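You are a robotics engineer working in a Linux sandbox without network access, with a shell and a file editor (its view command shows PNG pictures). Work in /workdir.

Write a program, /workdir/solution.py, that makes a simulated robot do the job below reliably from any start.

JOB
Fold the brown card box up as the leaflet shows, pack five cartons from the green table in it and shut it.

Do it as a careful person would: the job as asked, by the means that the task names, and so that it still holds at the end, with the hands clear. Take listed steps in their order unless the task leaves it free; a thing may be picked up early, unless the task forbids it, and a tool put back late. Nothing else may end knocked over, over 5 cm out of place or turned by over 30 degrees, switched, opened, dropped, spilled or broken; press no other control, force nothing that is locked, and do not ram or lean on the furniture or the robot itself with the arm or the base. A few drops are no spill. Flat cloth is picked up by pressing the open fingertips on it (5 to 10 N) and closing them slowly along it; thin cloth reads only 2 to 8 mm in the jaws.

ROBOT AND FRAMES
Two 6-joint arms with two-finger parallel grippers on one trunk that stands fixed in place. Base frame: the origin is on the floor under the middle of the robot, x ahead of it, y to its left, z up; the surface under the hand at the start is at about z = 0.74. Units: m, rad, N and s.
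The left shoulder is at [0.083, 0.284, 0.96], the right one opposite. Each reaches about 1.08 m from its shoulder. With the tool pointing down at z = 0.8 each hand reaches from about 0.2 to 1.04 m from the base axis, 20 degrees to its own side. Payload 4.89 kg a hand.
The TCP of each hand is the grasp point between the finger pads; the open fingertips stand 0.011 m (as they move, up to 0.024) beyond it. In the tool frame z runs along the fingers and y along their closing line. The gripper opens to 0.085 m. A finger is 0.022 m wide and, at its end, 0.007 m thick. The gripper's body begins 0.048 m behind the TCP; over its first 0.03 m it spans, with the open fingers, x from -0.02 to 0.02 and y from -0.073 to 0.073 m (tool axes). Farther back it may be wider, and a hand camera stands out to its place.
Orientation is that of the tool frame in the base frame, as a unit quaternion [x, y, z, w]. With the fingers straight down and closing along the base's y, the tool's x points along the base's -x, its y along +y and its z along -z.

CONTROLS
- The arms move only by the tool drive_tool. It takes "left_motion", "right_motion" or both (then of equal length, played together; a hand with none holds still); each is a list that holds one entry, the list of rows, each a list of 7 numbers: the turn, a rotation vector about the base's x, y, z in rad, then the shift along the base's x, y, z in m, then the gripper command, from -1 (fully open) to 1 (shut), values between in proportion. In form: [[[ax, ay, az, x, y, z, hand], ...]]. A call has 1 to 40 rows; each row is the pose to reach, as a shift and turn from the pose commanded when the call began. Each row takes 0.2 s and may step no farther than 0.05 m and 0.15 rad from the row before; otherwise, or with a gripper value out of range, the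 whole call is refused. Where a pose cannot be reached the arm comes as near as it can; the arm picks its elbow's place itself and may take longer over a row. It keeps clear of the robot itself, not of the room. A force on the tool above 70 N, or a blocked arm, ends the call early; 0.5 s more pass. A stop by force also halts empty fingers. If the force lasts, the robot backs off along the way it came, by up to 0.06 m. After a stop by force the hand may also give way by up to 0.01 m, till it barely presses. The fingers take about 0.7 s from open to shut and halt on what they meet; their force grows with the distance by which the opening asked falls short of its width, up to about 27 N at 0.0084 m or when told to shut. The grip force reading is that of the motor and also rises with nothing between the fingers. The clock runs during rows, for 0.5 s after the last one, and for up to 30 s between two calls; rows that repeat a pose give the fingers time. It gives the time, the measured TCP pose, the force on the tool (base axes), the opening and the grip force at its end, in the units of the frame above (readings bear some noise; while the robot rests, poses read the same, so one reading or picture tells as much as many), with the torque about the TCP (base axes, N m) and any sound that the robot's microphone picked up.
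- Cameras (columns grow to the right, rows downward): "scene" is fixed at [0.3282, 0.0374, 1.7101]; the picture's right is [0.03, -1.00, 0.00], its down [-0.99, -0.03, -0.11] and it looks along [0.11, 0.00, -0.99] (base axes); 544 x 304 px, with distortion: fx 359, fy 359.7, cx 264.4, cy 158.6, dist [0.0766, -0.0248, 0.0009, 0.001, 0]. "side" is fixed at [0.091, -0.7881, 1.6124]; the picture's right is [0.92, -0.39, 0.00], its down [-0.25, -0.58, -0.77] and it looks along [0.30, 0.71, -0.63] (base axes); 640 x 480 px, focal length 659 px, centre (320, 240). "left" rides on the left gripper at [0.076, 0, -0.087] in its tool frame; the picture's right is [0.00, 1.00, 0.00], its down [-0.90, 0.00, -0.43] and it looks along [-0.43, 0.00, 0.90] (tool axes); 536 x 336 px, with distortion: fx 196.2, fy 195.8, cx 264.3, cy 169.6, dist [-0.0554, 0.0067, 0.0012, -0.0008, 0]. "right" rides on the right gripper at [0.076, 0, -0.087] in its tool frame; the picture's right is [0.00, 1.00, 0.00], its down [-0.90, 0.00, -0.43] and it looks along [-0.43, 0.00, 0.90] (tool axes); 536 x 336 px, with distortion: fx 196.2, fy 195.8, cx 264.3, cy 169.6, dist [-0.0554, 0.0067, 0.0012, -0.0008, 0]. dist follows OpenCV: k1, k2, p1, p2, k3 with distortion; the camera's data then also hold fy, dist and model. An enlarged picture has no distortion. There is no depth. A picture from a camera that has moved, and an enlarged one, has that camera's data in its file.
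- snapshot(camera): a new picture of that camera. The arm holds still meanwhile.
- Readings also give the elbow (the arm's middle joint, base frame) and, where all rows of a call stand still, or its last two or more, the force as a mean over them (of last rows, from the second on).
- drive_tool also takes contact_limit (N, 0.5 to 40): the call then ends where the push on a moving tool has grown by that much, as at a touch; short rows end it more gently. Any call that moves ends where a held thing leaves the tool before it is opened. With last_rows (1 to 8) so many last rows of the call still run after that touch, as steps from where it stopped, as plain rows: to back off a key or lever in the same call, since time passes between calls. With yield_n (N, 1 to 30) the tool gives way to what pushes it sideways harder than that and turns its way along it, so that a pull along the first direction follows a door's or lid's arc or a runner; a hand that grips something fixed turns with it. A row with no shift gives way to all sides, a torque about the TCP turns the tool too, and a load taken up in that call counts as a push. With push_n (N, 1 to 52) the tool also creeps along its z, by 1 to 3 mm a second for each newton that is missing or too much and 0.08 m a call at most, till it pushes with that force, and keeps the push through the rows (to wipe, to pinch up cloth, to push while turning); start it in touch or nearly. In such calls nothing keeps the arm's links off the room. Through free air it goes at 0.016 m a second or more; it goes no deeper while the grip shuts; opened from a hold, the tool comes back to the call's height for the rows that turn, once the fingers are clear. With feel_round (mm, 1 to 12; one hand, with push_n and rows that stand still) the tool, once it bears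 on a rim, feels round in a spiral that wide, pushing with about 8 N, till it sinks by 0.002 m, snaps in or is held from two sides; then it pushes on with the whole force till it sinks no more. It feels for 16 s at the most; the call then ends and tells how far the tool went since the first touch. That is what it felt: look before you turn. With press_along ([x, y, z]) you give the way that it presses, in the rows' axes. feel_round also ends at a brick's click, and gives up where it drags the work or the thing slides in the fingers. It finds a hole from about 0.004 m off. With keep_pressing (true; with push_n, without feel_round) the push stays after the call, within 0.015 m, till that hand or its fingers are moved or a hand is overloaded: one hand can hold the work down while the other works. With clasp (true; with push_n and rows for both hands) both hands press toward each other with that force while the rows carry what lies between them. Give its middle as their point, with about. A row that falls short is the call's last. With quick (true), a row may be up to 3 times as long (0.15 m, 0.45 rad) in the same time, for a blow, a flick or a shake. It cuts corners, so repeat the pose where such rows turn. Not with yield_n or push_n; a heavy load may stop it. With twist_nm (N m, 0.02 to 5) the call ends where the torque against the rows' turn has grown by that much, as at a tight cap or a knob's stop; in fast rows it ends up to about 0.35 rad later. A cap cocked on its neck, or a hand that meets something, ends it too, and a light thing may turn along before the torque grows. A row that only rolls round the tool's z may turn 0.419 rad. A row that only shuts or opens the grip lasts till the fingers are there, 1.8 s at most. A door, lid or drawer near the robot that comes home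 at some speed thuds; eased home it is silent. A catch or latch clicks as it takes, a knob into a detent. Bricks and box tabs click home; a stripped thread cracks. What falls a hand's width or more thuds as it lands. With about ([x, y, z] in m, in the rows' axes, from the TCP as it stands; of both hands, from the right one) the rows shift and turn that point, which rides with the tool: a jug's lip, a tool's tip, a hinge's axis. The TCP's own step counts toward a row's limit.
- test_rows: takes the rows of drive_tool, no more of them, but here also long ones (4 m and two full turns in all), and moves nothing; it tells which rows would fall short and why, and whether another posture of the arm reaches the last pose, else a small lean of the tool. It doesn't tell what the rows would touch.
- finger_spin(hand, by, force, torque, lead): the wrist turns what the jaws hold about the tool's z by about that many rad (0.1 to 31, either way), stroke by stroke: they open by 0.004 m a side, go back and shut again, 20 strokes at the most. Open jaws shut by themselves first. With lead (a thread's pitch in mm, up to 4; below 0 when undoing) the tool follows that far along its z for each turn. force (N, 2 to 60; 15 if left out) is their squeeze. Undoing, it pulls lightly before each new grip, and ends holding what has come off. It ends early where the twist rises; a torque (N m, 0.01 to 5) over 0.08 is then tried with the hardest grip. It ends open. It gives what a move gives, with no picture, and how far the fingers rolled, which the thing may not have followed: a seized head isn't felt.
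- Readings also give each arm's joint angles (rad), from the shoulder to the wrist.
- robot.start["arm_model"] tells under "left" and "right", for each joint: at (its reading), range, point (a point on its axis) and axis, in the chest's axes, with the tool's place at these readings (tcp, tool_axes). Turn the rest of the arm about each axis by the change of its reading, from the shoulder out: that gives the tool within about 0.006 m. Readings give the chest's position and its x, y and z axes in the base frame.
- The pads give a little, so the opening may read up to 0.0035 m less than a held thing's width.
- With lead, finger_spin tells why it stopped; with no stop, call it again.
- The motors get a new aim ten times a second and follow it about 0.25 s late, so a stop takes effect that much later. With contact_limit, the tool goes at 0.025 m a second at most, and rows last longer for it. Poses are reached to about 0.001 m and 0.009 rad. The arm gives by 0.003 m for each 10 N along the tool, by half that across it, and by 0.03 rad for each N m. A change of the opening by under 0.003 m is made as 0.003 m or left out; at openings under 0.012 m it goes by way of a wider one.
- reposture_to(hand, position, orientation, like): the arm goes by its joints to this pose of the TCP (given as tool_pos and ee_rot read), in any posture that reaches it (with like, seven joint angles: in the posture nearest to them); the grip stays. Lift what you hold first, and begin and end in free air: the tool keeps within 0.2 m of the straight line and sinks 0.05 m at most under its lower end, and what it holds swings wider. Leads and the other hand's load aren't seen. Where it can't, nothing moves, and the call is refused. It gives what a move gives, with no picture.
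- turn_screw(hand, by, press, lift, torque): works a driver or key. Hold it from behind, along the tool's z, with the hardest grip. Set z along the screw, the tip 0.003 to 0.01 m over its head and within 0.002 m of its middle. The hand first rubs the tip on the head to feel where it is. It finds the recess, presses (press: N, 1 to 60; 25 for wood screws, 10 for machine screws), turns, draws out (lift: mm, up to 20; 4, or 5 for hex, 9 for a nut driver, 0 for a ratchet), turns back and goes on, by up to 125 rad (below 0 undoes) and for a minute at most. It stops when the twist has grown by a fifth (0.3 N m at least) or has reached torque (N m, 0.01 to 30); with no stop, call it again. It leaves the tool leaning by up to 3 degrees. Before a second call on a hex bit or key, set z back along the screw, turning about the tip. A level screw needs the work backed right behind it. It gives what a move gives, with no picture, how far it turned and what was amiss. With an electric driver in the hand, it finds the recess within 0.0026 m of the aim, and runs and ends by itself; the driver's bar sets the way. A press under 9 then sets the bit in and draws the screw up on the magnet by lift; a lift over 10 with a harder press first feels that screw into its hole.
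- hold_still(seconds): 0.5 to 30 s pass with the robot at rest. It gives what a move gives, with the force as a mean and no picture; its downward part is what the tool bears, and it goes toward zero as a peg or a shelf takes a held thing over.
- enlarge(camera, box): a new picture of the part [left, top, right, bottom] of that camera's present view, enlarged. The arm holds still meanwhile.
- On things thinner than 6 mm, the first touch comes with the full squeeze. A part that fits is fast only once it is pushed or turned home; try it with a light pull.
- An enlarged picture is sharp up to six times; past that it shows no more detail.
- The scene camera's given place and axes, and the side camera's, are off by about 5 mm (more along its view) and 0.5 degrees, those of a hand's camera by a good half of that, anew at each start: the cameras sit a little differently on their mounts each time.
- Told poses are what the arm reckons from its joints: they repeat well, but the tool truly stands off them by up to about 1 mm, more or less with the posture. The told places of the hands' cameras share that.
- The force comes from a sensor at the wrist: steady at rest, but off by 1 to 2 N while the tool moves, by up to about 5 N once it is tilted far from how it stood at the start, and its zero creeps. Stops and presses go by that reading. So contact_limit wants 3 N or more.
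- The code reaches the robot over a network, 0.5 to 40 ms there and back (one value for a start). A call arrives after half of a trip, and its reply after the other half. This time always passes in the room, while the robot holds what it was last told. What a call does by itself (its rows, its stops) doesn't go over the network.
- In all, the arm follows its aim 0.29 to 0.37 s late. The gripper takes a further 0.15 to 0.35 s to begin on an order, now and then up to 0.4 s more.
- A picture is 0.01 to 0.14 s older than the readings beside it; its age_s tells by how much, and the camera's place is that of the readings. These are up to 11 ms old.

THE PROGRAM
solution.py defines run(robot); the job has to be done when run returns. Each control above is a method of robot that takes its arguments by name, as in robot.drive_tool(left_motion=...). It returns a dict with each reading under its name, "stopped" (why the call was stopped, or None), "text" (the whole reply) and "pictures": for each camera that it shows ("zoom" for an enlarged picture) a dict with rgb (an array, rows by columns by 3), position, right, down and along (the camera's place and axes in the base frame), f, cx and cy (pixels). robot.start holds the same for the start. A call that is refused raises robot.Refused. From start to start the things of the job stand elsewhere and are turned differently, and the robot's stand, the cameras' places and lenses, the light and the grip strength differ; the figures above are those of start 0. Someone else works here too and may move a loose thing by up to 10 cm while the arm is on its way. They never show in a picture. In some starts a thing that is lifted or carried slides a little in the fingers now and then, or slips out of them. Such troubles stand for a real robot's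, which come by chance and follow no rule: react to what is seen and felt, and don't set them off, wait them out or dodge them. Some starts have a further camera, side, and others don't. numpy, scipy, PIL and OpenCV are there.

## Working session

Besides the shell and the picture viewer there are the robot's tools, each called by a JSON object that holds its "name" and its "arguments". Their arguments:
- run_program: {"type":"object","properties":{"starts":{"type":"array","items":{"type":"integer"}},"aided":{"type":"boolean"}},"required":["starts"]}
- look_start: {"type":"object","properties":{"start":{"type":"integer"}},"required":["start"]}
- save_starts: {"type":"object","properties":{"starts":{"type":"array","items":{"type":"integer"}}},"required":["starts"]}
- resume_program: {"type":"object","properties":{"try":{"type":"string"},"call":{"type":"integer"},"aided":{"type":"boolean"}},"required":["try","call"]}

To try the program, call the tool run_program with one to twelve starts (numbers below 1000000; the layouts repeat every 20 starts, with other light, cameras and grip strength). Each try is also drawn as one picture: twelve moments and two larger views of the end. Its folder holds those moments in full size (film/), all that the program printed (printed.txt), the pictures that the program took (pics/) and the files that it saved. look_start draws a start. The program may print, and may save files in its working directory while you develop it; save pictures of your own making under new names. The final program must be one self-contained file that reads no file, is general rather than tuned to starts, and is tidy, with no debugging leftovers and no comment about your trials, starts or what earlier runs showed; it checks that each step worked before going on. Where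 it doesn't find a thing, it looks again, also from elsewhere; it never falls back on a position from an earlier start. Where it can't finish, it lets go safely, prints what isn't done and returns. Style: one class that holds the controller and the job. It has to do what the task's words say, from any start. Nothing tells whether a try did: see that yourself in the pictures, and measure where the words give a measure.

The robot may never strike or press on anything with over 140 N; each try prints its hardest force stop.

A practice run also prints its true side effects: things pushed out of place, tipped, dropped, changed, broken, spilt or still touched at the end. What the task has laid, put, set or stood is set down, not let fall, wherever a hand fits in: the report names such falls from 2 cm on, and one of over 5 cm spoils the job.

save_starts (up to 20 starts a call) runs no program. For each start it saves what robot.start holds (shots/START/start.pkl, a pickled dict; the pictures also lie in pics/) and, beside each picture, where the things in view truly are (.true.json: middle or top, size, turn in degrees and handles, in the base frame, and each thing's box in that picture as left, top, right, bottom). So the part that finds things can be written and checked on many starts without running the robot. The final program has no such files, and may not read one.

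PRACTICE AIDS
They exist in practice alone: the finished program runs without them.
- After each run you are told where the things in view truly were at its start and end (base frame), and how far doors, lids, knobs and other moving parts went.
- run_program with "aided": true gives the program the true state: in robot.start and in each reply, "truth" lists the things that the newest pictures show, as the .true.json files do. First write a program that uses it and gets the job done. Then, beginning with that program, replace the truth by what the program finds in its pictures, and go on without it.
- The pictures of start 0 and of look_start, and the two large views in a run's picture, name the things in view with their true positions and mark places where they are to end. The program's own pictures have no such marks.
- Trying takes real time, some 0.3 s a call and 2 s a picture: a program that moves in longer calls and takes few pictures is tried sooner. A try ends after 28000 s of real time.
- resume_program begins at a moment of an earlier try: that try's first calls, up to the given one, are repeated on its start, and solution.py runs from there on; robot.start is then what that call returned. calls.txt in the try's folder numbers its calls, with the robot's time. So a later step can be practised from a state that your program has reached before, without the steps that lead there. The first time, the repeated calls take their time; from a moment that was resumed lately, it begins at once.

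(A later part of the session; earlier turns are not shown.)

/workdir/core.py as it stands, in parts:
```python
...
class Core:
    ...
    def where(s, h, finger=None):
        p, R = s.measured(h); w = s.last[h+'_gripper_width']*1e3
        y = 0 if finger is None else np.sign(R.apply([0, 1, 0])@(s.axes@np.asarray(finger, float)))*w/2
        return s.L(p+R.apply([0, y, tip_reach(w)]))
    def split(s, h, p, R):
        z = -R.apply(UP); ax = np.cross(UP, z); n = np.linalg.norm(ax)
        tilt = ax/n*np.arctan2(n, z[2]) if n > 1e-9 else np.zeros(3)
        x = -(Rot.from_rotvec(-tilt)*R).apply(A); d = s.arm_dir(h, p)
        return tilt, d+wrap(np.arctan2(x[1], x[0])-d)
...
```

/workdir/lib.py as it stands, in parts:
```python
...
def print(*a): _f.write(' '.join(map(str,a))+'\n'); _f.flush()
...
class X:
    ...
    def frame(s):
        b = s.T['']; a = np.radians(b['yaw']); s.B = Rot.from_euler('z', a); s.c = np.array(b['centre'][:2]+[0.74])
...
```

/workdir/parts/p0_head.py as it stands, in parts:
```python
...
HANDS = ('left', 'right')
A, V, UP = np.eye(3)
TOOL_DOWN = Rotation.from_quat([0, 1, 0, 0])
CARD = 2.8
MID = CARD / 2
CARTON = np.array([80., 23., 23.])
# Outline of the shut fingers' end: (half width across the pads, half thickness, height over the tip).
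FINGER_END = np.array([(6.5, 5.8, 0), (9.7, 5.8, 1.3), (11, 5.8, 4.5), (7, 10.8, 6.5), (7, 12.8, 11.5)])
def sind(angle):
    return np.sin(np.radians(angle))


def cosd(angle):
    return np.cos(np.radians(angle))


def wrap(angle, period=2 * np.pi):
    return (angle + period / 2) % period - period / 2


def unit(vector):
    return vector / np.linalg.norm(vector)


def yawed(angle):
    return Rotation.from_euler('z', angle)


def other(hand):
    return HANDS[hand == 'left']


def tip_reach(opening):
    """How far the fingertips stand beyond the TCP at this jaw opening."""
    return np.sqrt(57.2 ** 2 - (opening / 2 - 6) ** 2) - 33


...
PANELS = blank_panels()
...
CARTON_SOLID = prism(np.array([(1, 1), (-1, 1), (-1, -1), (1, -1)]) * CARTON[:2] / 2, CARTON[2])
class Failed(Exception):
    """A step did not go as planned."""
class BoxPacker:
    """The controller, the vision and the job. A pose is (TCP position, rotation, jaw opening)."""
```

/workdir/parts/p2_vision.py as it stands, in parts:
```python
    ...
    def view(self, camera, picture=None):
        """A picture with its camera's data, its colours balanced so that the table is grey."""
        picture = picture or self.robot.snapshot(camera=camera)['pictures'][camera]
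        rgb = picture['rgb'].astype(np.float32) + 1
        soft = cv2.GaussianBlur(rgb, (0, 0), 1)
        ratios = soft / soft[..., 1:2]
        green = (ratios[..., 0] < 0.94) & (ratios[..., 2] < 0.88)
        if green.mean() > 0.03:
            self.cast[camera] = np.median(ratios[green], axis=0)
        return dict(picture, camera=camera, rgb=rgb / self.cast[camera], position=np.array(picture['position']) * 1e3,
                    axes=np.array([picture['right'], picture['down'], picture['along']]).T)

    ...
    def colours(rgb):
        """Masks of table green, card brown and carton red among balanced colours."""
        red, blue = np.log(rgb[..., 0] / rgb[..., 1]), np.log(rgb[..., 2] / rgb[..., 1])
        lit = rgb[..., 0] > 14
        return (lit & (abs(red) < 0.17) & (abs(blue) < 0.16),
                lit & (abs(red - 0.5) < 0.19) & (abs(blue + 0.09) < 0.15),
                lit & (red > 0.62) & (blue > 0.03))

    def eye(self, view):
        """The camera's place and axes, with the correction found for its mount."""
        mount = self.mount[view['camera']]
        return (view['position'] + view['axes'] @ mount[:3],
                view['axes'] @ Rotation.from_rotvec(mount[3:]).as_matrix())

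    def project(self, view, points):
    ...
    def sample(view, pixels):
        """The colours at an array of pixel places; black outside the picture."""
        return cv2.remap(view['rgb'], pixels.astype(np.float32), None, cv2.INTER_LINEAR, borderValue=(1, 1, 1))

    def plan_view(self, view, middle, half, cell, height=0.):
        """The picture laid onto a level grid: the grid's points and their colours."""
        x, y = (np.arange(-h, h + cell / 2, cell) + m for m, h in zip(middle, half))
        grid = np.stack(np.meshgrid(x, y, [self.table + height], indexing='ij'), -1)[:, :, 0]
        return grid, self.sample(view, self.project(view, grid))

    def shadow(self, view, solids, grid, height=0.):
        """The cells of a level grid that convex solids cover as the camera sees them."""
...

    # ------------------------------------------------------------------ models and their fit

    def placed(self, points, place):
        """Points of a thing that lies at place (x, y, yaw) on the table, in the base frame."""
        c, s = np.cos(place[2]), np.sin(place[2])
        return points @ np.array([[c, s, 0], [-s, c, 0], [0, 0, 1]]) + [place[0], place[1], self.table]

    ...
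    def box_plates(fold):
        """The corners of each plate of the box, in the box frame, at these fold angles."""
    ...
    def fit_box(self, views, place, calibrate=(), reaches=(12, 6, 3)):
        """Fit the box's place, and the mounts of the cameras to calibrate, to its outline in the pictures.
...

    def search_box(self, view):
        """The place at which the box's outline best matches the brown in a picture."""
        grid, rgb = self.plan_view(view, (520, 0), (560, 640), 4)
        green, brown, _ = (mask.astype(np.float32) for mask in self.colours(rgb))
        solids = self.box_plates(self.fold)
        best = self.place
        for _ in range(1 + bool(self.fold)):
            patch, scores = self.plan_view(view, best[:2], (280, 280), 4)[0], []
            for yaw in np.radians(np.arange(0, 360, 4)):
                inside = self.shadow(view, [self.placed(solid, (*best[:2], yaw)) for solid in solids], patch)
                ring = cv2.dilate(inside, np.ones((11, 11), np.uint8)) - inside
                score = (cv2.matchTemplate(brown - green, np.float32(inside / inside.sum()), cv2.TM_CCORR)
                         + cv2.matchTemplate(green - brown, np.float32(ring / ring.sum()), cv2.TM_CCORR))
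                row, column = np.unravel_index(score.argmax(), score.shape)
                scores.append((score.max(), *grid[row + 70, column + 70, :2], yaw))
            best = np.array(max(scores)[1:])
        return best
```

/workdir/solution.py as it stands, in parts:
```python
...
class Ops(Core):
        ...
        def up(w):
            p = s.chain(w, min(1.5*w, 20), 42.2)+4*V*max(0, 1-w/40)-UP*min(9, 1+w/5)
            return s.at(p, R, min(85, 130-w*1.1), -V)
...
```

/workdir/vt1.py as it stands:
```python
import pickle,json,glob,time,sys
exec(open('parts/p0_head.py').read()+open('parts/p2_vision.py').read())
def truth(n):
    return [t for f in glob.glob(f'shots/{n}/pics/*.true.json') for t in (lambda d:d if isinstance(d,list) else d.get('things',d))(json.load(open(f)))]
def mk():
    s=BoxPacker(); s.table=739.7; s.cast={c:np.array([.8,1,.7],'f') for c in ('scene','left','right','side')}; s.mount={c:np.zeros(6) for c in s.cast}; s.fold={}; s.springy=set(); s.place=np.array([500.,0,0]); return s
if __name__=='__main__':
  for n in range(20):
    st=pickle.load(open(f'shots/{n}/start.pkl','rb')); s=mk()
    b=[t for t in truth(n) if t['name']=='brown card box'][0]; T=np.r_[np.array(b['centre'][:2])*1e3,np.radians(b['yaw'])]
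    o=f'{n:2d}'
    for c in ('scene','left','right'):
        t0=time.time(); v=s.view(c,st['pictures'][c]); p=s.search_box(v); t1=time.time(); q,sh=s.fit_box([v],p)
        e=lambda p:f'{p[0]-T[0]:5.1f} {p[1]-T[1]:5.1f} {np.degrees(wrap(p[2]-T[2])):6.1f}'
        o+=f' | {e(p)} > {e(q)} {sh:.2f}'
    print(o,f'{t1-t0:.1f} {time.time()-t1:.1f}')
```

View /workdir/m1.png

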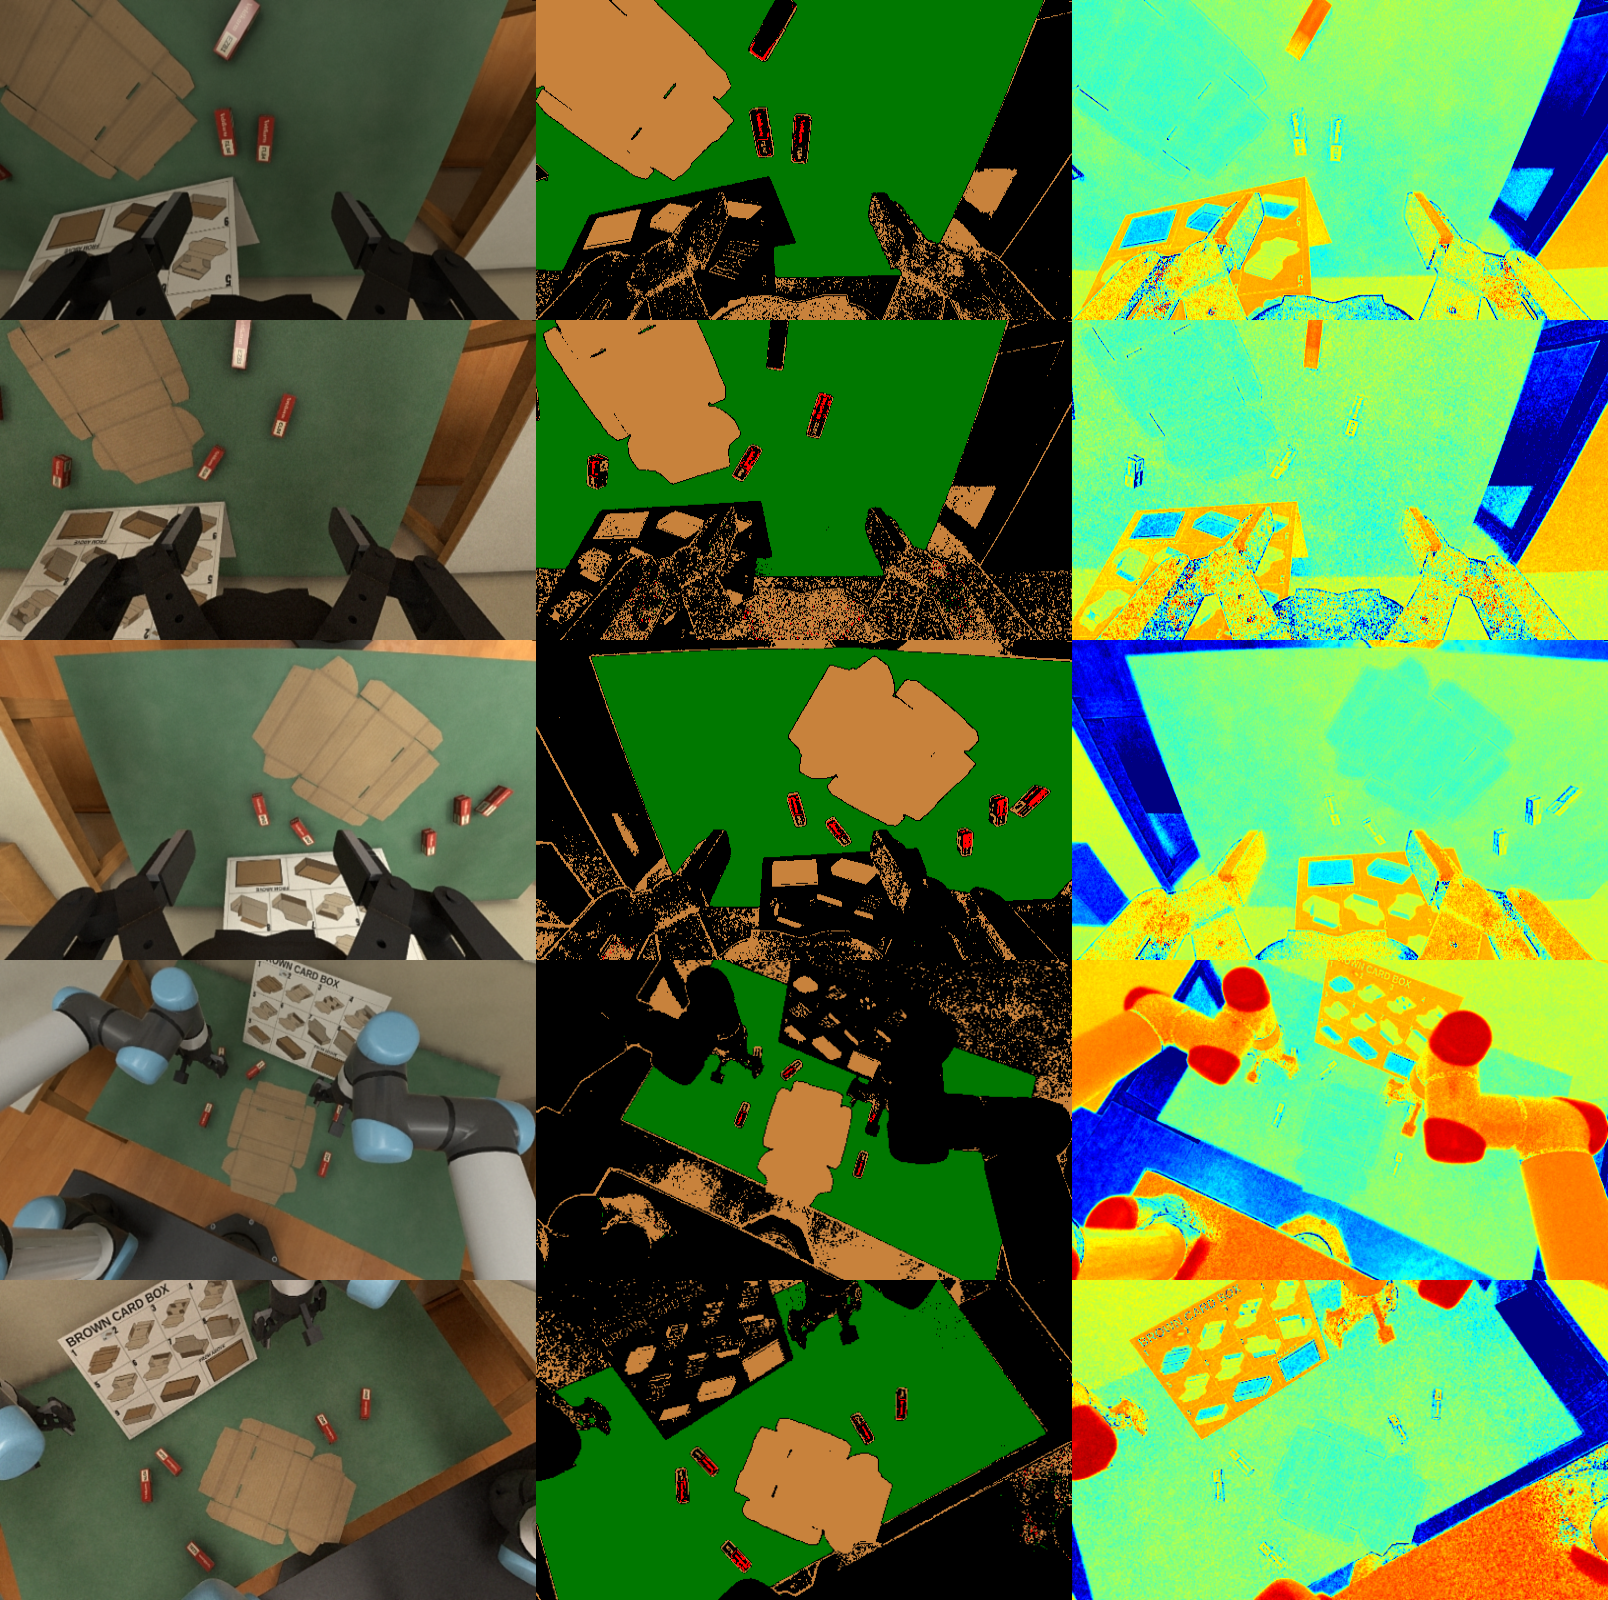

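```bash
cd /workdir && python3 - <<'E'
s=open('parts/p2_vision.py').read()
s=s.replace('''        ratios = soft / soft[..., 1:2]
        green = (ratios[..., 0] < 0.94) & (ratios[..., 2] < 0.88)
        if green.mean() > 0.03:
            self.cast[camera] = np.median(ratios[green], axis=0)
''','''        green = (soft[..., 0] < 0.94 * soft[..., 1]) & (soft[..., 2] < 0.88 * soft[..., 1])
        if green.mean() > 0.03:
            self.cast[camera] = np.median(soft[green] / soft[green][:, 1:2], axis=0) * np.median(soft[green][:, 1])
''').replace('balanced so that the table is grey','scaled so that the table reads (1, 1, 1)')
s=s.replace('''        lit = rgb[..., 0] > 14
        return (lit & (abs(red) < 0.17) & (abs(blue) < 0.16),
                lit & (abs(red - 0.5) < 0.19) & (abs(blue + 0.09) < 0.15),
                lit & (red > 0.62) & (blue > 0.03))
''','''        return ((rgb[..., 0] > 0.25) & (abs(red) < 0.17) & (abs(blue) < 0.16),
                (rgb[..., 0] > 0.6) & (abs(red - 0.49) < 0.17) & (abs(blue + 0.09) < 0.12),
                (rgb[..., 0] > 0.7) & (red > 0.68) & (blue > -0.14))
''').replace('among balanced colours','among scaled colours').replace('borderValue=(1, 1, 1)','borderValue=(0.01,) * 3')
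i=s.index('    def search_box')
s=s[:i]+'''    def match(self, view, grid, votes, solids, place, yaws, half, height=0.):
        """The score and place at which a thing best covers the votes for it, with votes against it all round."""
        cell = grid[1, 0, 0] - grid[0, 0, 0]
        patch = self.plan_view(view, place[:2], (half, half), cell)[0]
        best = []
        for yaw in yaws:
            inside = self.shadow(view, [self.placed(solid, (*place[:2], yaw)) for solid in solids], patch, height)
            ring = cv2.dilate(inside, np.ones((9, 9), np.uint8)) - inside
            score = cv2.matchTemplate(votes, np.float32(inside / inside.sum() - ring / ring.sum()), cv2.TM_CCORR) / 2
            row, column = np.array(np.unravel_index(score.argmax(), score.shape)) + len(patch) // 2
            best.append((score.max(), *grid[row, column, :2], yaw))
        return max(best)[0], np.array(max(best)[1:])

    def search_box(self, view):
        """The place at which the box best matches the brown in a picture."""
        grid, rgb = self.plan_view(view, (520, 0), (560, 640), 4)
        green, brown, _ = self.colours(rgb)
        place = self.place
        for _ in range(2):
            place = self.match(view, grid, np.float32(brown) - green, self.box_plates(self.fold), place,
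                               np.radians(np.arange(0, 360, 4)), 280)[1]
        return place

    def match_carton(self, view, place, reach, turn, cell):
        """The score and place of the carton that lies within reach and turn of a place."""
        grid, rgb = self.plan_view(view, place[:2], (64 + reach, 64 + reach), cell, 12)
        green, brown, red = self.colours(rgb)
        votes = np.float32(np.select([red, green, brown, rgb[..., 0] > 1.3], [1, -1, -0.4, 0.8]))
        yaws = place[2] + np.radians(np.arange(-turn, turn + 1, 2 * cell))
        return self.match(view, grid, votes, [CARTON_SOLID], place, yaws, 64, 12)

    def cartons_in(self, view):
        """The scores and places of the cartons that a picture shows."""
        grid, rgb = self.plan_view(view, (540, 0), (400, 680), 2, 12)
        red = cv2.blur(np.float32(self.colours(rgb)[2]), (9, 9))
        found = []
        while red.max() > 0.3:
            peak = grid[np.unravel_index(red.argmax(), red.shape)]
            red[np.linalg.norm(grid - peak, axis=2) < 20] = 0
            score, place = self.match_carton(view, (*peak[:2], 0), 32, 90, 2)
            if score > 0.45:
                found.append((score, place))
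                cover = self.shadow(view, [self.placed(CARTON_SOLID, place)], grid, 12)
                red[cv2.dilate(cover, np.ones((7, 7), np.uint8)) > 0] = 0
        return found

    def map_table(self, views):
        """Find the table's front edge and ends, and how far the room behind the box reaches."""
        greens, fronts = [], []
        for view in views:
            grid, rgb = self.plan_view(view, (560, 0), (440, 880), 4)
            green, brown, red = self.colours(cv2.GaussianBlur(rgb, (0, 0), 0.8))
            greens.append(cv2.morphologyEx(np.uint8(green), cv2.MORPH_OPEN, np.ones((3, 3), np.uint8)))
        green = np.any(greens, axis=0)
        x, y = grid[:, 0, 0], grid[0, :, 1]
        self.front_edge = x[green.sum(1) > 25][0]
        self.ends = y[green.sum(0) > 15][[0, -1]]
        box = self.shadow(views[0], [self.placed(solid, self.place) for solid in self.box_plates(self.fold)], grid)
        blocked = ~green & (cv2.dilate(box, np.ones((9, 9), np.uint8)) == 0) & (x > self.front_edge + 150)[:, None]
        blocked = cv2.morphologyEx(np.uint8(blocked), cv2.MORPH_OPEN, np.ones((25, 25), np.uint8))
        self.back_limit = np.where(blocked, x[:, None], x[-1]).min(0)
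        self.table_y = y

'''
open('parts/p2_vision.py','w').write(s)
E
sed -i "s/np.array(\[.8,1,.7\],'f')/np.array([68,85,60],'f')/" vt1.py
cat > vt3.py <<'E'
exec(open('vt1.py').read().split("if __name__")[0])
for n in range(20):
    st=pickle.load(open(f'shots/{n}/start.pkl','rb')); s=mk()
    T={tuple(t['centre']):t for t in truth(n) if t['name']=='carton'}.values()
    o=f'{n:2d}'; vs=[]
    for c in ('scene','left','right'):
        v=s.view(c,st['pictures'][c]); vs.append(v); t0=time.time()
        o+=f'\n   {c}'
        for sc,p in s.cartons_in(v):
            t=min(T,key=lambda t:np.linalg.norm(np.array(t['centre'][:2])*1e3-p[:2])); e=p[:2]-np.array(t['centre'][:2])*1e3
            o+=f' | {sc:.2f} {e[0]:.0f},{e[1]:.0f},{np.degrees(wrap(p[2]-np.radians(t["yaw"]),np.pi)):.0f}'
        o+=f'  ({time.time()-t0:.1f}s)'
    s.place=s.fit_box(vs[:1],s.search_box(vs[0]))[0]; s.map_table(vs)
    print(o,'\n    edge',s.front_edge,s.ends,'back',s.back_limit[abs(s.table_y)<200].min(), s.back_limit[abs(s.table_y)<500][::25])
E
python3 vt3.py
```

```text
 0
   scene | 0.75 -9,-4,-4 | 0.72 -5,-7,0 | 0.71 -10,-2,2 | 0.64 -10,-2,-2 | 0.71 -6,-6,-1  (0.2s)
   left | 0.80 -2,-4,-2 | 0.82 -2,-4,2  (0.1s)
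   right | 0.81 3,-3,0 | 0.63 0,0,2 | 0.60 0,2,2 | 0.78 2,-2,3  (0.3s) 
    edge 200.0 [-600.  692.] back 624.0 [924. 924. 928. 928. 700. 676. 648. 624. 628. 920.]
 1
   scene | 0.77 6,12,-2 | 0.76 8,12,0 | 0.73 8,12,1 | 0.71 6,13,0 | 0.75 7,13,-3  (0.2s)
   left | 0.66 0,4,0 | 0.75 2,3,0 | 0.85 3,3,1  (0.1s)
   right | 0.81 -2,-4,-2 | 0.66 -6,-6,0 | 0.81 -4,-2,1  (0.1s) 
    edge 268.0 [-548.  760.] back 728.0 [1000.  924. 1000. 1000. 1000.  728.  732.  740.  748. 1000.]
 2
   scene | 0.67 -5,-11,0 | 0.69 -5,-8,3 | 0.67 -2,-8,-2 | 0.67 -6,-9,-4 | 0.71 -2,-8,1  (0.2s)
   left | 0.77 -5,-2,-1 | 0.82 -2,-1,0 | 0.74 -3,-3,0  (0.1s)
   right | 0.75 2,0,2 | 0.80 2,-2,-3 | 0.66 2,-5,0 | 0.64 1,-5,0 | 0.70 3,-6,-1  (0.2s) 
    edge 308.0 [-600.  700.] back 752.0 [1000. 1000. 1000. 1000.  788.  776.  760.  748.  752. 1000.]
 3
   scene | 0.71 -3,5,-2 | 0.71 -3,6,4 | 0.52 14,4,1 | 0.70 3,7,4  (0.2s)
   left | 0.62 -2,-2,1 | 0.73 -3,-2,0 | 0.75 -5,1,-2 | 0.68 -1,-1,0 | 0.85 -5,1,-2  (0.2s)
   right | 0.73 0,-6,-3 | 0.68 -1,-2,0 | 0.60 1,-3,-6 | 0.71 -1,-5,0 | 0.69 -1,-3,2  (0.2s) 
    edge 356.0 [-652.  652.] back 840.0 [1000. 1000. 1000.  840.  840.  844.  848.  856. 1000. 1000.]
 4
   scene | 0.71 -3,3,-2 | 0.63 4,-7,-5 | 0.65 3,-3,-2 | 0.70 1,4,1 | 0.51 2,4,8  (0.2s)
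   left | 0.78 3,-2,1 | 0.76 2,0,0 | 0.82 -3,-1,-2  (0.3s)
   right | 0.71 -3,-3,-2 | 0.72 0,-7,-1 | 0.75 1,-5,-2 | 0.69 -3,-4,1 | 0.65 -4,-6,0  (0.2s) 
    edge 304.0 [-708.  600.] back 760.0 [1000. 1000.  788.  764.  764.  760.  760. 1000. 1000. 1000.]
 5
   scene | 0.67 5,7,2 | 0.71 2,6,0 | 0.68 7,4,-4  (0.2s)
   left | 0.83 1,1,2 | 0.48 2,2,-4 | 0.61 0,-1,-1 | 0.73 4,0,1 | 0.79 -1,2,0  (0.2s)
   right | 0.67 3,-7,2 | 0.80 4,-4,0 | 0.74 2,-3,3 | 0.68 1,-2,0 | 0.60 0,-8,-3  (0.2s) 
    edge 312.0 [-648.  644.] back 788.0 [1000. 1000. 1000. 1000.  788.  792.  792.  796. 1000. 1000.]
 6
   scene | 0.77 11,-5,1 | 0.74 16,-3,0 | 0.77 14,-4,3 | 0.74 13,-12,0 | 0.73 14,-10,-3  (0.2s)
   left | 0.78 -4,-4,-1 | 0.82 -4,-3,0  (0.1s)
   right | 0.83 2,-2,1 | 0.76 1,-2,0 | 0.68 2,-3,0 | 0.70 0,-4,3  (0.2s) 
    edge 220.0 [-556.  740.] back 700.0 [928. 928. 920. 928. 944. 724. 708. 696. 684. 920.]
 7
   scene | 0.72 9,-4,0 | 0.73 10,0,1 | 0.74 7,-2,0 | 0.74 9,-1,-1 | 0.80 10,0,-3  (0.2s)
   left | 0.62 1,0,0 | 0.85 0,-2,1 | 0.81 1,-3,3  (0.1s)
   right | 0.74 2,-6,-3 | 0.77 -1,-4,0 | 0.67 2,-8,-3 | 0.67 1,-7,-1 | 0.77 -3,-2,0  (0.2s) 
    edge 220.0 [-644.  648.] back 660.0 [848. 912. 656. 660. 684. 720. 936. 936. 928. 928.]
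 8
   scene | 0.70 -4,9,2 | 0.70 -3,10,3 | 0.68 -2,10,2 | 0.65 -3,10,3 | 0.71 -5,7,-1  (0.2s)
   left | 0.80 -3,-5,-1 | 0.86 -3,-6,-1 | 0.83 -4,-5,2  (0.2s)
   right | 0.50 -2,1,2 | 0.69 -1,1,-1 | 0.78 0,0,2 | 0.82 1,0,-1  (0.2s) 
    edge 308.0 [-692.  608.] back 748.0 [1000. 1000.  744.  748.  748.  748. 1000. 1000. 1000. 1000.]
 9
   scene | 0.71 -2,-13,-1 | 0.76 1,-12,0 | 0.76 -1,-10,-1 | 0.72 0,-10,2 | 0.75 3,-11,-3  (0.2s)
   left | 0.82 -1,4,0 | 0.82 1,1,-3 | 0.67 -4,14,-2  (0.1s)
   right | 0.80 0,0,2 | 0.53 1,1,1 | 0.70 1,2,0 | 0.79 -2,-1,-1  (0.2s) 
    edge 260.0 [-552.  744.] back 704.0 [ 952. 1000.  952. 1000.  728.  720.  712.  704. 1000. 1000.]
10
   scene | 0.78 -5,-7,0 | 0.72 -6,-4,0 | 0.74 -5,-6,0 | 0.49 0,-5,1  (0.2s)
   left | 0.84 -1,-6,0 | 0.67 -2,-6,0  (0.2s)
   right | 0.75 -2,1,-3 | 0.73 -2,1,2 | 0.56 -2,6,-4  (0.4s) 
    edge 308.0 [-552.  740.] back 776.0 [ 908. 1000. 1000. 1000.  788.  784.  780.  776. 1000. 1000.]
11
   scene | 0.77 -2,2,0 | 0.76 0,-1,1 | 0.75 -5,-2,0 | 0.72 -5,-1,0 | 0.69 -4,-3,0  (0.2s)
   left | 0.83 0,1,1 | 0.78 -2,1,0 | 0.62 3,3,0 | 0.79 0,0,0  (0.3s)
   right | 0.83 1,0,0 | 0.82 1,5,0 | 0.67 4,11,0 | 0.69 2,9,1  (0.2s) 
    edge 360.0 [-692.  592.] back 824.0 [1000. 1000. 1000.  828.  828.  828.  824. 1000. 1000. 1000.]
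12
   scene | 0.70 -1,10,2 | 0.65 -1,8,-1 | 0.75 1,4,-2 | 0.74 -4,4,-1 | 0.70 2,6,-6  (0.2s)
   left | 0.81 0,2,2  (0.2s)
   right | 0.84 1,2,-2 | 0.84 0,2,-1  (0.2s) 
    edge 260.0 [-640.  652.] back 704.0 [1000. 1000. 1000. 1000.  704.  712.  724.  732. 1000. 1000.]
13
   scene | 0.60 6,17,-2 | 0.75 8,16,3 | 0.55 4,8,-3 | 0.76 6,8,-1 | 0.74 8,15,2  (0.2s)
   left | 0.69 0,8,-1 | 0.77 -2,5,2 | 0.77 2,3,-2 | 0.64 2,8,1 | 0.79 0,2,-1  (0.2s)
   right | 0.66 -4,5,-2 | 0.74 -6,-2,1 | 0.67 -4,2,-1 | 0.76 -2,-2,-1 | 0.69 -4,3,-2  (0.2s) 
    edge 352.0 [-696.  612.] back 828.0 [1000.  852.  844.  836.  832.  828. 1000. 1000. 1000. 1000.]
14
   scene | 0.75 -7,9,-3 | 0.70 -7,6,-2 | 0.71 -10,4,3 | 0.73 -6,4,-1  (0.2s)
   left | 0.79 -3,-2,-2 | 0.72 -2,0,0 | 0.84 -3,1,1 | 0.62 -4,-10,3  (0.3s)
   right | 0.78 -2,0,-1 | 0.80 0,0,-1 | 0.49 1,2,6  (0.1s) 
    edge 348.0 [-696.  604.] back 796.0 [1000. 1000. 1000.  796.  804.  816.  828. 1000. 1000. 1000.]
15
   scene | 0.76 0,8,-1 | 0.73 -4,3,0 | 0.75 1,6,1 | 0.73 -2,4,0 | 0.73 6,7,1  (0.2s)
   left | 0.71 0,2,0 | 0.79 2,3,1 | 0.84 1,2,1  (0.1s)
   right | 0.71 -3,4,1 | 0.66 -2,5,1 | 0.79 0,-5,0 | 0.82 2,-2,0  (0.2s) 
    edge 208.0 [-708.  604.] back 672.0 [852. 744. 672. 672. 680. 684. 928. 932. 928. 928.]
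16
   scene | 0.76 13,2,0 | 0.73 12,3,3 | 0.72 13,4,-2 | 0.71 12,3,-1 | 0.72 16,3,0  (0.2s)
   left | 0.69 -3,-6,0 | 0.77 -1,-2,2 | 0.77 -2,-1,-1 | 0.60 2,-13,0  (0.2s)
   right | 0.81 2,-5,3 | 0.62 3,-6,-2 | 0.61 4,-3,-1 | 0.73 4,-5,0 | 0.68 3,-4,0  (0.2s) 
    edge 324.0 [-552.  748.] back 796.0 [ 920. 1000. 1000. 1000. 1000.  808.  800.  796.  788. 1000.]
17
   scene | 0.73 -8,2,2 | 0.76 -4,3,1 | 0.72 -8,0,1 | 0.73 -8,5,1  (0.2s)
   left | 0.76 2,-5,1 | 0.76 2,-6,1 | 0.63 2,-5,1 | 0.82 2,-6,-2  (0.2s)
   right | 0.66 -4,-1,1 | 0.61 -4,-2,1 | 0.73 -2,-7,1 | 0.73 -2,-7,0  (0.2s) 
    edge 356.0 [-608.  696.] back 816.0 [1000. 1000.  920.  828.  824.  820.  816. 1000. 1000. 1000.]
18
   scene | 0.76 -13,-3,-2 | 0.76 -10,-6,1 | 0.69 -12,3,3 | 0.71 -11,3,2 | 0.79 -9,-4,1  (0.2s)
   left | 0.79 1,-1,2 | 0.82 0,2,1 | 0.60 1,0,1  (0.2s)
   right | 0.67 -7,-2,1 | 0.61 -9,-1,2 | 0.75 -4,1,3 | 0.76 -5,1,2 | 0.45 -8,-4,1  (0.2s) 
    edge 304.0 [-744.  548.] back 760.0 [1000. 1000.  788.  776.  764.  760. 1000. 1000. 1000. 1000.]
19
   scene | 0.70 -4,-18,0 | 0.69 -6,-16,4 | 0.65 -5,-16,-5 | 0.70 -7,-18,3 | 0.68 -6,-14,4  (0.2s)
   left | 0.84 4,-2,0 | 0.46 4,0,-4 | 0.79 4,-2,0 | 0.76 1,-2,3  (0.2s)
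   right | 0.53 2,-10,0 | 0.76 1,-4,-1 | 0.83 0,-6,0 | 0.64 -1,-10,-1 | 0.62 0,-12,0  (0.2s) 
    edge 256.0 [-616.  692.] back 684.0 [1000. 1000.  740.  684.  696.  716.  736. 1000. 1000. 1000.]
```

```bash
cd /workdir && cat > parts/p1_motion.py <<'E'
    def __init__(self, robot):
        self.robot = robot
        self.reply = robot.start
        self.goal = {hand: (*self.measured(hand), min(85., self.opening(hand))) for hand in HANDS}
        self.aim = dict(self.goal)
        self.heard = ''
        self.carrier = None
        self.mount = {camera: np.zeros(6) for camera in ('scene', *HANDS)}
        self.cast = {camera: np.float32([68, 85, 60]) for camera in self.mount}
        self.table = 740.
        self.front_edge = self.ends = self.table_y = self.back_limit = self.work_place = None
        self.place = np.array([500., 0., 0.])
        self.fold = {}
        self.springy = set()
        self.cartons = []
        self.packed = []

    # ------------------------------------------------------------------ readings and frames

    def measured(self, hand):
        return np.array(self.reply[hand + '_tool_pos']) * 1e3, Rotation.from_quat(self.reply[hand + '_ee_rot'])

    def opening(self, hand):
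        return self.reply[hand + '_gripper_width'] * 1e3

    def force(self, hand):
        """The force on a hand, in the box's axes."""
        return yawed(-self.place[2]).apply(self.reply[hand + '_wrist_force'])

    def tip_height(self, hand):
        position, rotation = self.measured(hand)
        return position[2] + rotation.apply(UP)[2] * tip_reach(self.opening(hand)) - self.table

    def way(self, direction):
        """A direction of the box frame in the base frame."""
        return yawed(self.place[2]).apply(direction)

    def hand_on(self, side):
        return 'left' if self.way(side)[1] > 0 else 'right'

    @staticmethod
    def arm_heading(hand, position):
        """The heading of the arm's plane with the tool at this position."""
        side = 1 if hand == 'left' else -1
        reach = position[:2] - [60, 420 * side]
        return np.arctan2(reach[1], reach[0]) + side * np.arcsin(min(1, 134 / np.linalg.norm(reach)))

    def tilt_and_heading(self, hand, pose):
        """A tool rotation as its tilt from upright and a heading that keeps within the wrist's range."""
        shaft = -pose[1].apply(UP)
        axis = np.cross(UP, shaft)
        size = np.linalg.norm(axis)
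        tilt = axis / max(size, 1e-9) * np.arctan2(size, shaft[2])
        nose = -(Rotation.from_rotvec(-tilt) * pose[1]).apply(A)
        arm = self.arm_heading(hand, pose[0])
        return np.r_[tilt, arm + wrap(np.arctan2(nose[1], nose[0]) - arm)]

    def wrist_roll(self, hand, pose):
        return abs(self.tilt_and_heading(hand, pose)[3] - self.arm_heading(hand, pose[0]))

    # ------------------------------------------------------------------ poses

    def tool(self, camera_side, lean_side=V, lean=0.):
        """The rotation with the hand's camera toward one side of the box and the wrist leaning toward a side."""
        side = self.way(camera_side)
        upright = yawed(np.arctan2(side[1], side[0]) - np.pi) * TOOL_DOWN
        return Rotation.from_rotvec(np.cross(UP, self.way(lean_side)) * np.radians(lean)) * upright

    def leaning(self, hand, side, lean):
        """The rotation whose jaws close toward a side and that leans that way, with the least wrist roll."""
        return min((self.tool(k * np.cross(side, UP), side, lean) for k in (1, -1)),
                   key=lambda rotation: self.wrist_roll(hand, self.at(40 * V, rotation)))

    def at(self, point, rotation, opening=0., finger=None):
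        """The pose with the middle of the fingertips, or the pad of the finger on that side, at a point."""
        across = 0 if finger is None else np.sign(rotation.apply(V) @ self.way(finger)) * opening / 2
        tip = self.placed(np.asarray(point, float), self.place)
        return tip - rotation.apply([0, across, tip_reach(opening)]), rotation, opening

    def touching(self, point, normal, rotation, opening=0., finger=None):
        """The pose in which the fingers' end, centred over a point of a face, just touches that face."""
        x, y, z = rotation.inv().apply(self.way(normal))
        return self.at(point + normal * max(FINGER_END @ [abs(x), abs(y), z]), rotation, opening, finger)

    def upright(self, place, height, opening):
        """The pose with the fingertips straight down at a height over a place (x, y, heading) on the table."""
        return np.r_[place[:2], self.table + height + tip_reach(opening)], yawed(place[2]) * TOOL_DOWN, opening

    def shifted(self, hand, shift, opening=None):
        position, rotation, present = self.goal[hand]
        return position + self.way(shift), rotation, present if opening is None else opening

    def lookout(self, hand, ahead=0.):
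        return self.upright((420 + ahead, 450 if hand == 'left' else -450, 0), 220, 85)

    @staticmethod
    def carried(pose, start, end):
        """A pose as it goes along with a thing from one place on the table to another."""
        turn = yawed(end[2] - start[2])
        return turn.apply(pose[0] - [*start[:2], 0]) + [*end[:2], 0], turn * pose[1], pose[2]

    # ------------------------------------------------------------------ motion

    def rows_through(self, ways, step):
        """For each hand, the poses of the rows that lead through its waypoints, in step with the other hand."""
        rows = {hand: [self.goal[hand]] for hand in ways}
        for i in range(max(map(len, ways.values()))):
            legs = {hand: (rows[hand][-1], way[min(i, len(way) - 1)]) for hand, way in ways.items()}
            turns = {hand: [self.tilt_and_heading(hand, pose) for pose in leg] for hand, leg in legs.items()}
            count = int(np.ceil(max(0.5, *[np.linalg.norm(b[0] - a[0]) / step for a, b in legs.values()],
                                    *[np.linalg.norm(b - a) / 0.13 for a, b in turns.values()]) - 1e-6))
            for hand, (first, last) in legs.items():
                for t in np.arange(1, count + 1) / count:
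                    turn = turns[hand][0] * (1 - t) + turns[hand][1] * t
                    rotation = Rotation.from_rotvec(turn[:3]) * yawed(turn[3]) * TOOL_DOWN
                    rows[hand].append((first[0] * (1 - t) + last[0] * t, rotation, last[2]))
        return {hand: poses[1:] for hand, poses in rows.items()}

    def drive(self, rows, **options):
        """One drive call through up to 40 poses a hand."""
        def row(hand, pose):
            turn = (pose[1] * self.aim[hand][1].inv()).as_rotvec()
            return [*map(float, turn), *map(float, (pose[0] - self.aim[hand][0]) / 1e3), float(1 - pose[2] / 42.5)]

        try:
            self.reply = self.robot.drive_tool(
                **{hand + '_motion': [[row(hand, pose) for pose in poses]] for hand, poses in rows.items()}, **options)
        except self.robot.Refused as refusal:
            raise Failed(f'a move was refused: {refusal}') from None
        self.heard += self.reply['text']
        for hand, poses in rows.items():
            self.aim[hand] = self.goal[hand] = poses[-1]

    def go(self, ways, step=40., wait=0., **options):
        """Move hands through their waypoints, at most step mm a row, and rest there for wait seconds."""
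        rows = self.rows_through({hand: way if isinstance(way, list) else [way] for hand, way in ways.items()}, step)
        rows = {hand: poses + poses[-1:] * round(wait / 0.2) for hand, poses in rows.items()}
        while count := min(40, *map(len, rows.values())):
            pressing = {hand: [self.goal[hand]] * count for hand in HANDS if self.aim[hand] is not self.goal[hand]}
            self.drive({**pressing, **{hand: poses[:count] for hand, poses in rows.items()}}, **options)
            stop = self.reply['stopped']
            if stop and 'left the tool' in stop and not self.carrier:
                count = int(re.search(r'row (\d+)', stop).group(1))
                self.aim = {hand: (*self.measured(hand), self.goal[hand][2]) for hand in HANDS}
            elif stop or 'out of reach' in self.reply['text']:
                self.take_stand()
                if stop and 'contact_limit' in options and 'left the tool' not in stop:
                    return
                raise Failed(stop or 'a pose is out of reach')
            rows = {hand: poses[count:] for hand, poses in rows.items()}

    def take_stand(self):
        """Go on from where the hands really are."""
        self.goal = {hand: (*self.measured(hand), self.goal[hand][2]) for hand in HANDS}
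        self.aim = dict(self.goal)

    def rest(self, seconds):
        self.reply = self.robot.hold_still(seconds=seconds)

    def hover(self, poses, height=110.):
        """Rise and cross at a safe height to above the poses, while the jaws take their openings."""
        def raised(pose):
            return np.r_[pose[0][:2], max(pose[0][2], self.table + height + 24)], *pose[1:]

        jaws_move = any(abs(pose[2] - self.goal[hand][2]) > 10 for hand, pose in poses.items())
        self.go({hand: [raised(self.goal[hand]), raised(pose)] for hand, pose in poses.items()}, wait=0.4 + 0.4 * jaws_move)

    def descend(self, poses):
        """Come straight down to the poses, slowly at the end."""
        self.go({hand: [(pose[0] + UP * min(above, self.goal[hand][0][2] - pose[0][2]), *pose[1:])
                        for above in (300, 36, 18, 6, 0)] for hand, pose in poses.items()})

    def press(self, hand, depth):
        """Hold the card down: the arm's give makes the force."""
        free = self.force(hand)[2]
        self.go({hand: self.shifted(hand, -depth * UP)}, step=4)
        if self.force(hand)[2] - free < 12:
            raise Failed('the hand found nothing to hold down')

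    def release(self, hand):
        self.go({hand: self.shifted(hand, 22 * UP)}, step=5)

    def retreat(self):
        """Let go of any card and lift both hands clear."""
        self.go({hand: self.shifted(hand, 3 * UP, max(self.goal[hand][2], 12)) for hand in HANDS}, wait=1)
        self.go({hand: self.shifted(hand, UP * max(0, 150 - self.tip_height(hand))) for hand in HANDS}, step=15, wait=1)
        self.take_stand()

E
cat > parts/p3_look.py <<'E'
    # ------------------------------------------------------------------ looking

    def survey(self, ahead=0.):
        """Pictures of the whole table, with both hands out of the way."""
        self.hover({hand: self.lookout(hand, ahead) for hand in HANDS}, 150)
        return [self.view(camera) for camera in self.mount]

    def find_box(self):
        """Search the whole table for the box."""
        for ahead in (0, 90, -70):
            views = self.survey(ahead)
            for view in views:
                place, share = self.fit_box([view], self.search_box(view), reaches=(8, 5, 3))
                if share > 0.6:
                    self.place = place
                    return views
        raise Failed('the box is not to be seen')

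    def find_cartons(self, views):
        """Note the cartons that lie outside the box, as the best of the pictures shows each."""
        self.cartons = []
        for _, place in sorted((found for view in views for found in self.cartons_in(view)), key=lambda f: -f[0]):
            a, v = yawed(-self.place[2]).apply([*(place - self.place)[:2], 0])[:2]
            if (abs(a) > 96 or abs(v) > 52 or 'inner' not in self.fold) and all(
                    np.linalg.norm((place - known)[:2]) > 22 for known in self.cartons):
                self.cartons.append(place)

    def track(self, views, least=0.7):
        """Correct the box's place from close pictures; fails if the box is not about where it was."""
        place, share = self.fit_box(views, self.place)
        if share < least or np.linalg.norm((place - self.place)[:2]) > 25 or abs(place[2] - self.place[2]) > 0.06:
            raise Failed('the box has moved')
        self.place = place

    def approach(self, poses, height=110., least=0.7):
        """Bring the hands over their poses at the box, look again, and come down."""
        self.hover(poses, height)
        before = self.place
        self.track([self.view(hand) for hand in poses], least)
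        self.descend({hand: self.carried(pose, before, self.place) for hand, pose in poses.items()})

    def feel_table(self):
        """Find the table's height by a touch on the blank."""
        hand = 'left' if self.place[1] > 0 else 'right'
        self.approach({hand: self.at(18 * UP, TOOL_DOWN)}, least=0.4)
        self.go({hand: self.shifted(hand, -36 * UP)}, step=1.5, contact_limit=5)
        if not self.reply['stopped']:
            raise Failed('the table was not felt')
        self.go({hand: self.shifted(hand, -2 * UP)}, step=1, wait=0.4)
        self.table += self.tip_height(hand) - CARD

    def calibrate(self):
        """Find how the cameras sit on their mounts, from views of the flat blank from all round."""
        self.mount = {camera: np.zeros(6) for camera in self.mount}
        self.find_box()
        self.feel_table()
        middle, views = self.placed(42 * V, self.place), []
        middle[0] = min(middle[0], self.back_limit[abs(self.table_y - middle[1]) < 200].min() - 200)
        for hand in sorted(HANDS, key=self.tip_height):
            for roll, height in ((0, 90), (1.7, 150), (-1.7, 150)):
                pose = self.upright((*middle[:2], self.arm_heading(hand, middle) + roll), height, 85)
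                self.hover({hand: pose, other(hand): self.lookout(other(hand))}, 90)
                views.append(self.view(hand))
            self.hover({hand: self.lookout(hand)})
        views.append(self.view('scene'))
        self.place = self.fit_box(views, self.place, tuple(self.mount), (14, 9, 5, 3))[0]
        for view in views:
            place, share = self.fit_box([view], self.place, reaches=(3,))
            if share < 0.7 or np.linalg.norm((place - self.place)[:2]) > 2.5:
                raise Failed('the views of the blank disagree')

    def overhead(self, v):
        """A picture from straight over the box at v, after which the box's place is up to date."""
        hand = self.hand_on(-V)
        rotation = min((self.tool(side, side, -12) for side in (V, -V)),
                       key=lambda rotation: self.wrist_roll(hand, self.at(v * V, rotation)))
        position = self.placed(v * V + 250 * UP, self.place) - rotation.apply([76, 0, -87])
        self.hover({other(hand): self.lookout(other(hand))}, 135)
        self.hover({hand: (position, rotation, 85.)}, 135)
        view = self.view(hand)
        self.track([view])
        return view

    def measure(self, view, ranges):
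        """Find the fold angles, within their ranges, at which the box best covers the brown in a picture."""
        grid, rgb = self.plan_view(view, self.placed(42 * V, self.place)[:2], (300, 300), 1.5)
        green, brown, _ = self.colours(rgb)
        votes = np.float32(brown) - green
        expected = dict(self.fold)

        def score(name, angle):
            solids = [self.placed(solid, self.place) for solid in self.box_plates({**self.fold, name: angle})]
            return votes[self.shadow(view, solids, grid) > 0].sum() - 0.3 * abs(angle - expected.get(name, 0))

        for _ in range(2):
            for name, (low, high) in ranges.items():
                rough = max(np.arange(low, high + 1, 6), key=lambda angle: score(name, angle))
                self.fold[name] = max(rough + np.arange(-4, 5), key=lambda angle: score(name, angle))

E
cat > parts/p4_fold.py <<'E'
    # ------------------------------------------------------------------ folding a panel that lies flat

    def catch_edge(self, hand, rotation, crease, out, length):
        """Press on a flat panel's edge, lift it by friction and let it down; it then stays clear of the table.

        Gives how much farther out than expected the edge was felt.
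        """
        def beside(gap, z):
            return self.at(crease + out * (length + shift + gap - z * z / (2 * length)) + UP * z, rotation, 85, out)

        free, shift = self.force(hand) @ out, 0.
        self.go({hand: [beside(6, -1.8), beside(-4, -1.8)]}, step=3)
        for _ in range(5):
            lacking = 12 - (self.force(hand) @ out - free)
            if abs(lacking) < 2:
                break
            shift -= np.clip(lacking / 3, -3, 3)
            self.go({hand: beside(-4, -1.8)}, step=1.5)
        if abs(shift) > 8:
            raise Failed('the edge of the card was not felt')
        self.go({hand: [beside(-4, z) for z in (-1, 0, 1, 2, 3, 4)] + [beside(-4, min(16, 0.35 * length))]}, step=2.5, wait=1.4)
        self.go({hand: [beside(-3, 7), beside(1, 3), beside(6, 3)]}, step=2)
        return shift - 0.3

    def raise_panel(self, hand, rotation, crease, out, length):
        """Lift a flat panel by its edge with one open finger until it stays well up."""
        def on_edge(angle, gap=0.):
            squeeze = np.interp(angle, [0, 25, 50], [4, 3.5, 0])
            below = np.interp(angle, [0, 32, 55], [2, 2.5, 9])
            return self.at(crease + out * (shift + length * cosd(angle) + MID * sind(angle) - squeeze + gap)
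                           + UP * (MID + length * sind(angle) - below), rotation, 85, out)

        shift = self.catch_edge(hand, rotation, crease, out, length)
        self.go({hand: [on_edge(0, 10), on_edge(0)]}, step=3)
        self.go({hand: [on_edge(angle) for angle in (1, 2, 3.5, 5, 7, *range(10, 56, 3))]})
        self.go({hand: self.shifted(hand, 0 * UP, 55)}, wait=1.6)
        self.go({hand: [self.shifted(hand, 20 * out), self.shifted(hand, 20 * out + (length - 8) * UP)]}, step=10)

    def behind_panel(self, rotation, crease, out, length, angle, slide=0.):
        """The shut fingers against the outer face of a panel at this angle, near its edge."""
        if angle < 90:
            return self.at(crease + out * (length * cosd(angle) + MID * sind(angle) + 12)
                           + UP * max(3, MID + length * sind(angle) - 13), rotation)
        normal = out * sind(angle) - UP * cosd(angle)
        point = crease + MID * (UP + normal) + (length - 13 + slide) * (out * cosd(angle) + UP * sind(angle))
        position = self.touching(point, normal, rotation)[0]
        return np.r_[position[:2], max(position[2], self.table + 27)], rotation, 0.

    def fold_panel(self, name, hand, holder, v, length, angle, seconds):
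        """Raise a panel and hold it bent well past the angle at which it is to stay, for the card springs back."""
        _, out, distance, _ = PANELS[name]
        crease, rotation = out * distance + v * V, self.leaning(hand, out, 4)
        outside = self.at(crease + (length + 15) * out + 4 * UP, rotation)
        flat = self.fold.get(name, 0) < 22
        start = self.at(crease + (length + 7) * out + 8 * UP, rotation, 85, out) if flat else outside
        self.approach({other(hand): holder, hand: start})
        self.press(other(hand), 23)
        self.springy.add(name)
        if flat:
            self.raise_panel(hand, rotation, crease, out, length)
            self.go({hand: self.at(crease + (length + 15) * out + (length + 8) * UP, rotation)}, step=15, wait=0.8)
            self.go({hand: self.at(crease + (length + 15) * out + 4 * UP, rotation)}, step=12)
        angles = np.r_[np.arange(15, angle - 21, 6), np.linspace(angle - 21, angle, 8)]
        self.go({hand: [self.behind_panel(rotation, crease, out, length, bend) for bend in angles]})
        self.rest(seconds)
        self.fold[name] = 0.58 * angle
        back = [self.behind_panel(rotation, crease, out, length, bend, min(12, (angle - bend) / 4))
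                for bend in np.linspace(angle, 100, 7)]
        self.go({hand: back + [self.at(crease + 20 * out + (length + 8) * UP, rotation)]}, step=8)
        self.release(other(hand))

    # ------------------------------------------------------------------ side walls and ears

    def fold_side(self, name):
        out = PANELS[name][1]
        hand = self.hand_on(out)
        holder = self.at(-32 * out + 12 * UP, self.leaning(other(hand), -out, 20))
        self.springy |= {('ear', name[1], j) for j in (1, -1)}
        self.fold_panel(name, hand, holder, 0, 45, 157, 9)
        self.fold.update({('ear', name[1], j): -20 for j in (1, -1)})

    def behind_ear(self, k, j, angle):
        """The shut fingers low on the outer face of an ear, so that they don't tip the side wall."""
        wall, inward = k * A * cosd(86) + UP * sind(86), -k * A * sind(86) + UP * cosd(86)
        along, normal = j * V * cosd(angle) + inward * sind(angle), j * V * sind(angle) - inward * cosd(angle)
        point = k * 96.5 * A + j * 51.1 * V + MID * (UP + normal) + 42 * along + 8 * wall
        level = unit(normal * [1, 1, 0])
        rotation = self.tool(j * V, level, 12 + 10 * max(0, cosd(angle)))
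        return self.at(point + level * (10 * abs(level[1]) + 6.5 * abs(level[0])), rotation)

    def fold_ears(self, names):
        """Fold ears in, with the other hand holding the blank down at its other end."""
        for j in (-1, 1):
            hand, sides = self.hand_on(j * V), [name[1] for name in names if name[2] == j]
            angle = 135 if j < 0 else 150
            for k in sides:
                if k == sides[0]:
                    holder = self.at(-77 * j * V + 16 * UP, self.tool(-j * V, -j * V, 25), 85)
                    self.approach({other(hand): holder, hand: self.behind_ear(k, j, -42)})
                    self.press(other(hand), 21)
                else:
                    self.hover({hand: self.behind_ear(k, j, -42)}, 65)
                    self.descend({hand: self.behind_ear(k, j, -42)})
                self.go({hand: [self.behind_ear(k, j, bend) for bend in np.linspace(-34, angle, 24)]})
                self.rest(7)
                self.fold['ear', k, j] = 0.58 * angle
                self.go({hand: [self.behind_ear(k, j, bend) for bend in np.linspace(angle, 62, 9)]})
            if sides:
                self.release(other(hand))

    # ------------------------------------------------------------------ the front wall, its top and the inner wall

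    @staticmethod
    def front_point(wall, bend, along):
        """A point on the inner wall's outer face, with the front wall at an angle and the two top creases bent."""
        def toward(angle):
            return -V * cosd(angle) + UP * sind(angle)

        first = min(bend / 2, 10) + np.clip(0.93 * (bend - 20), 0, 82)
        return (-54.6 * V + MID * UP + 45.4 * toward(wall) + 6.4 * toward(wall + first)
                + along * toward(wall + bend) - MID * toward(wall + bend + 90))

    def on_inner_wall(self, wall, bend, along=28., lean=20.):
        normal = -V * sind(wall + bend) - UP * cosd(wall + bend)
        point = self.front_point(wall, bend, along) + normal * 10 * abs(sind(wall + bend + lean))
        return self.at(point, self.tool(-V, -V, lean))

    def square_sides(self, hand):
        """Push the side walls upright, so that the ears lie below the front wall's top."""
        rotation = self.tool(-V, -V, 15)
        for k in (1, -1):
            outside = self.at((128 * k, -15, 28), rotation)
            self.hover({hand: outside}, 65)
            self.descend({hand: outside})
            self.go({hand: self.at((107.5 * k, -15, 28), rotation)}, step=4, wait=1)
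            self.go({hand: self.at((122 * k, -15, 32), rotation)}, step=5)

    def raise_front(self, hand):
        def on_edge(wall, gap=0.):
            point = self.front_point(wall, min(1.5 * wall, 20), 42.2) - UP * min(9, 1 + wall / 5)
            return self.at(point + V * (4 * max(0, 1 - wall / 40) - shift - gap), rotation, min(85, 130 - 1.1 * wall), -V)

        rotation = self.leaning(hand, -V, 4)
        beside = self.at((0, -155.6, 8), rotation, 85, -V)
        self.hover({hand: beside}, 65)
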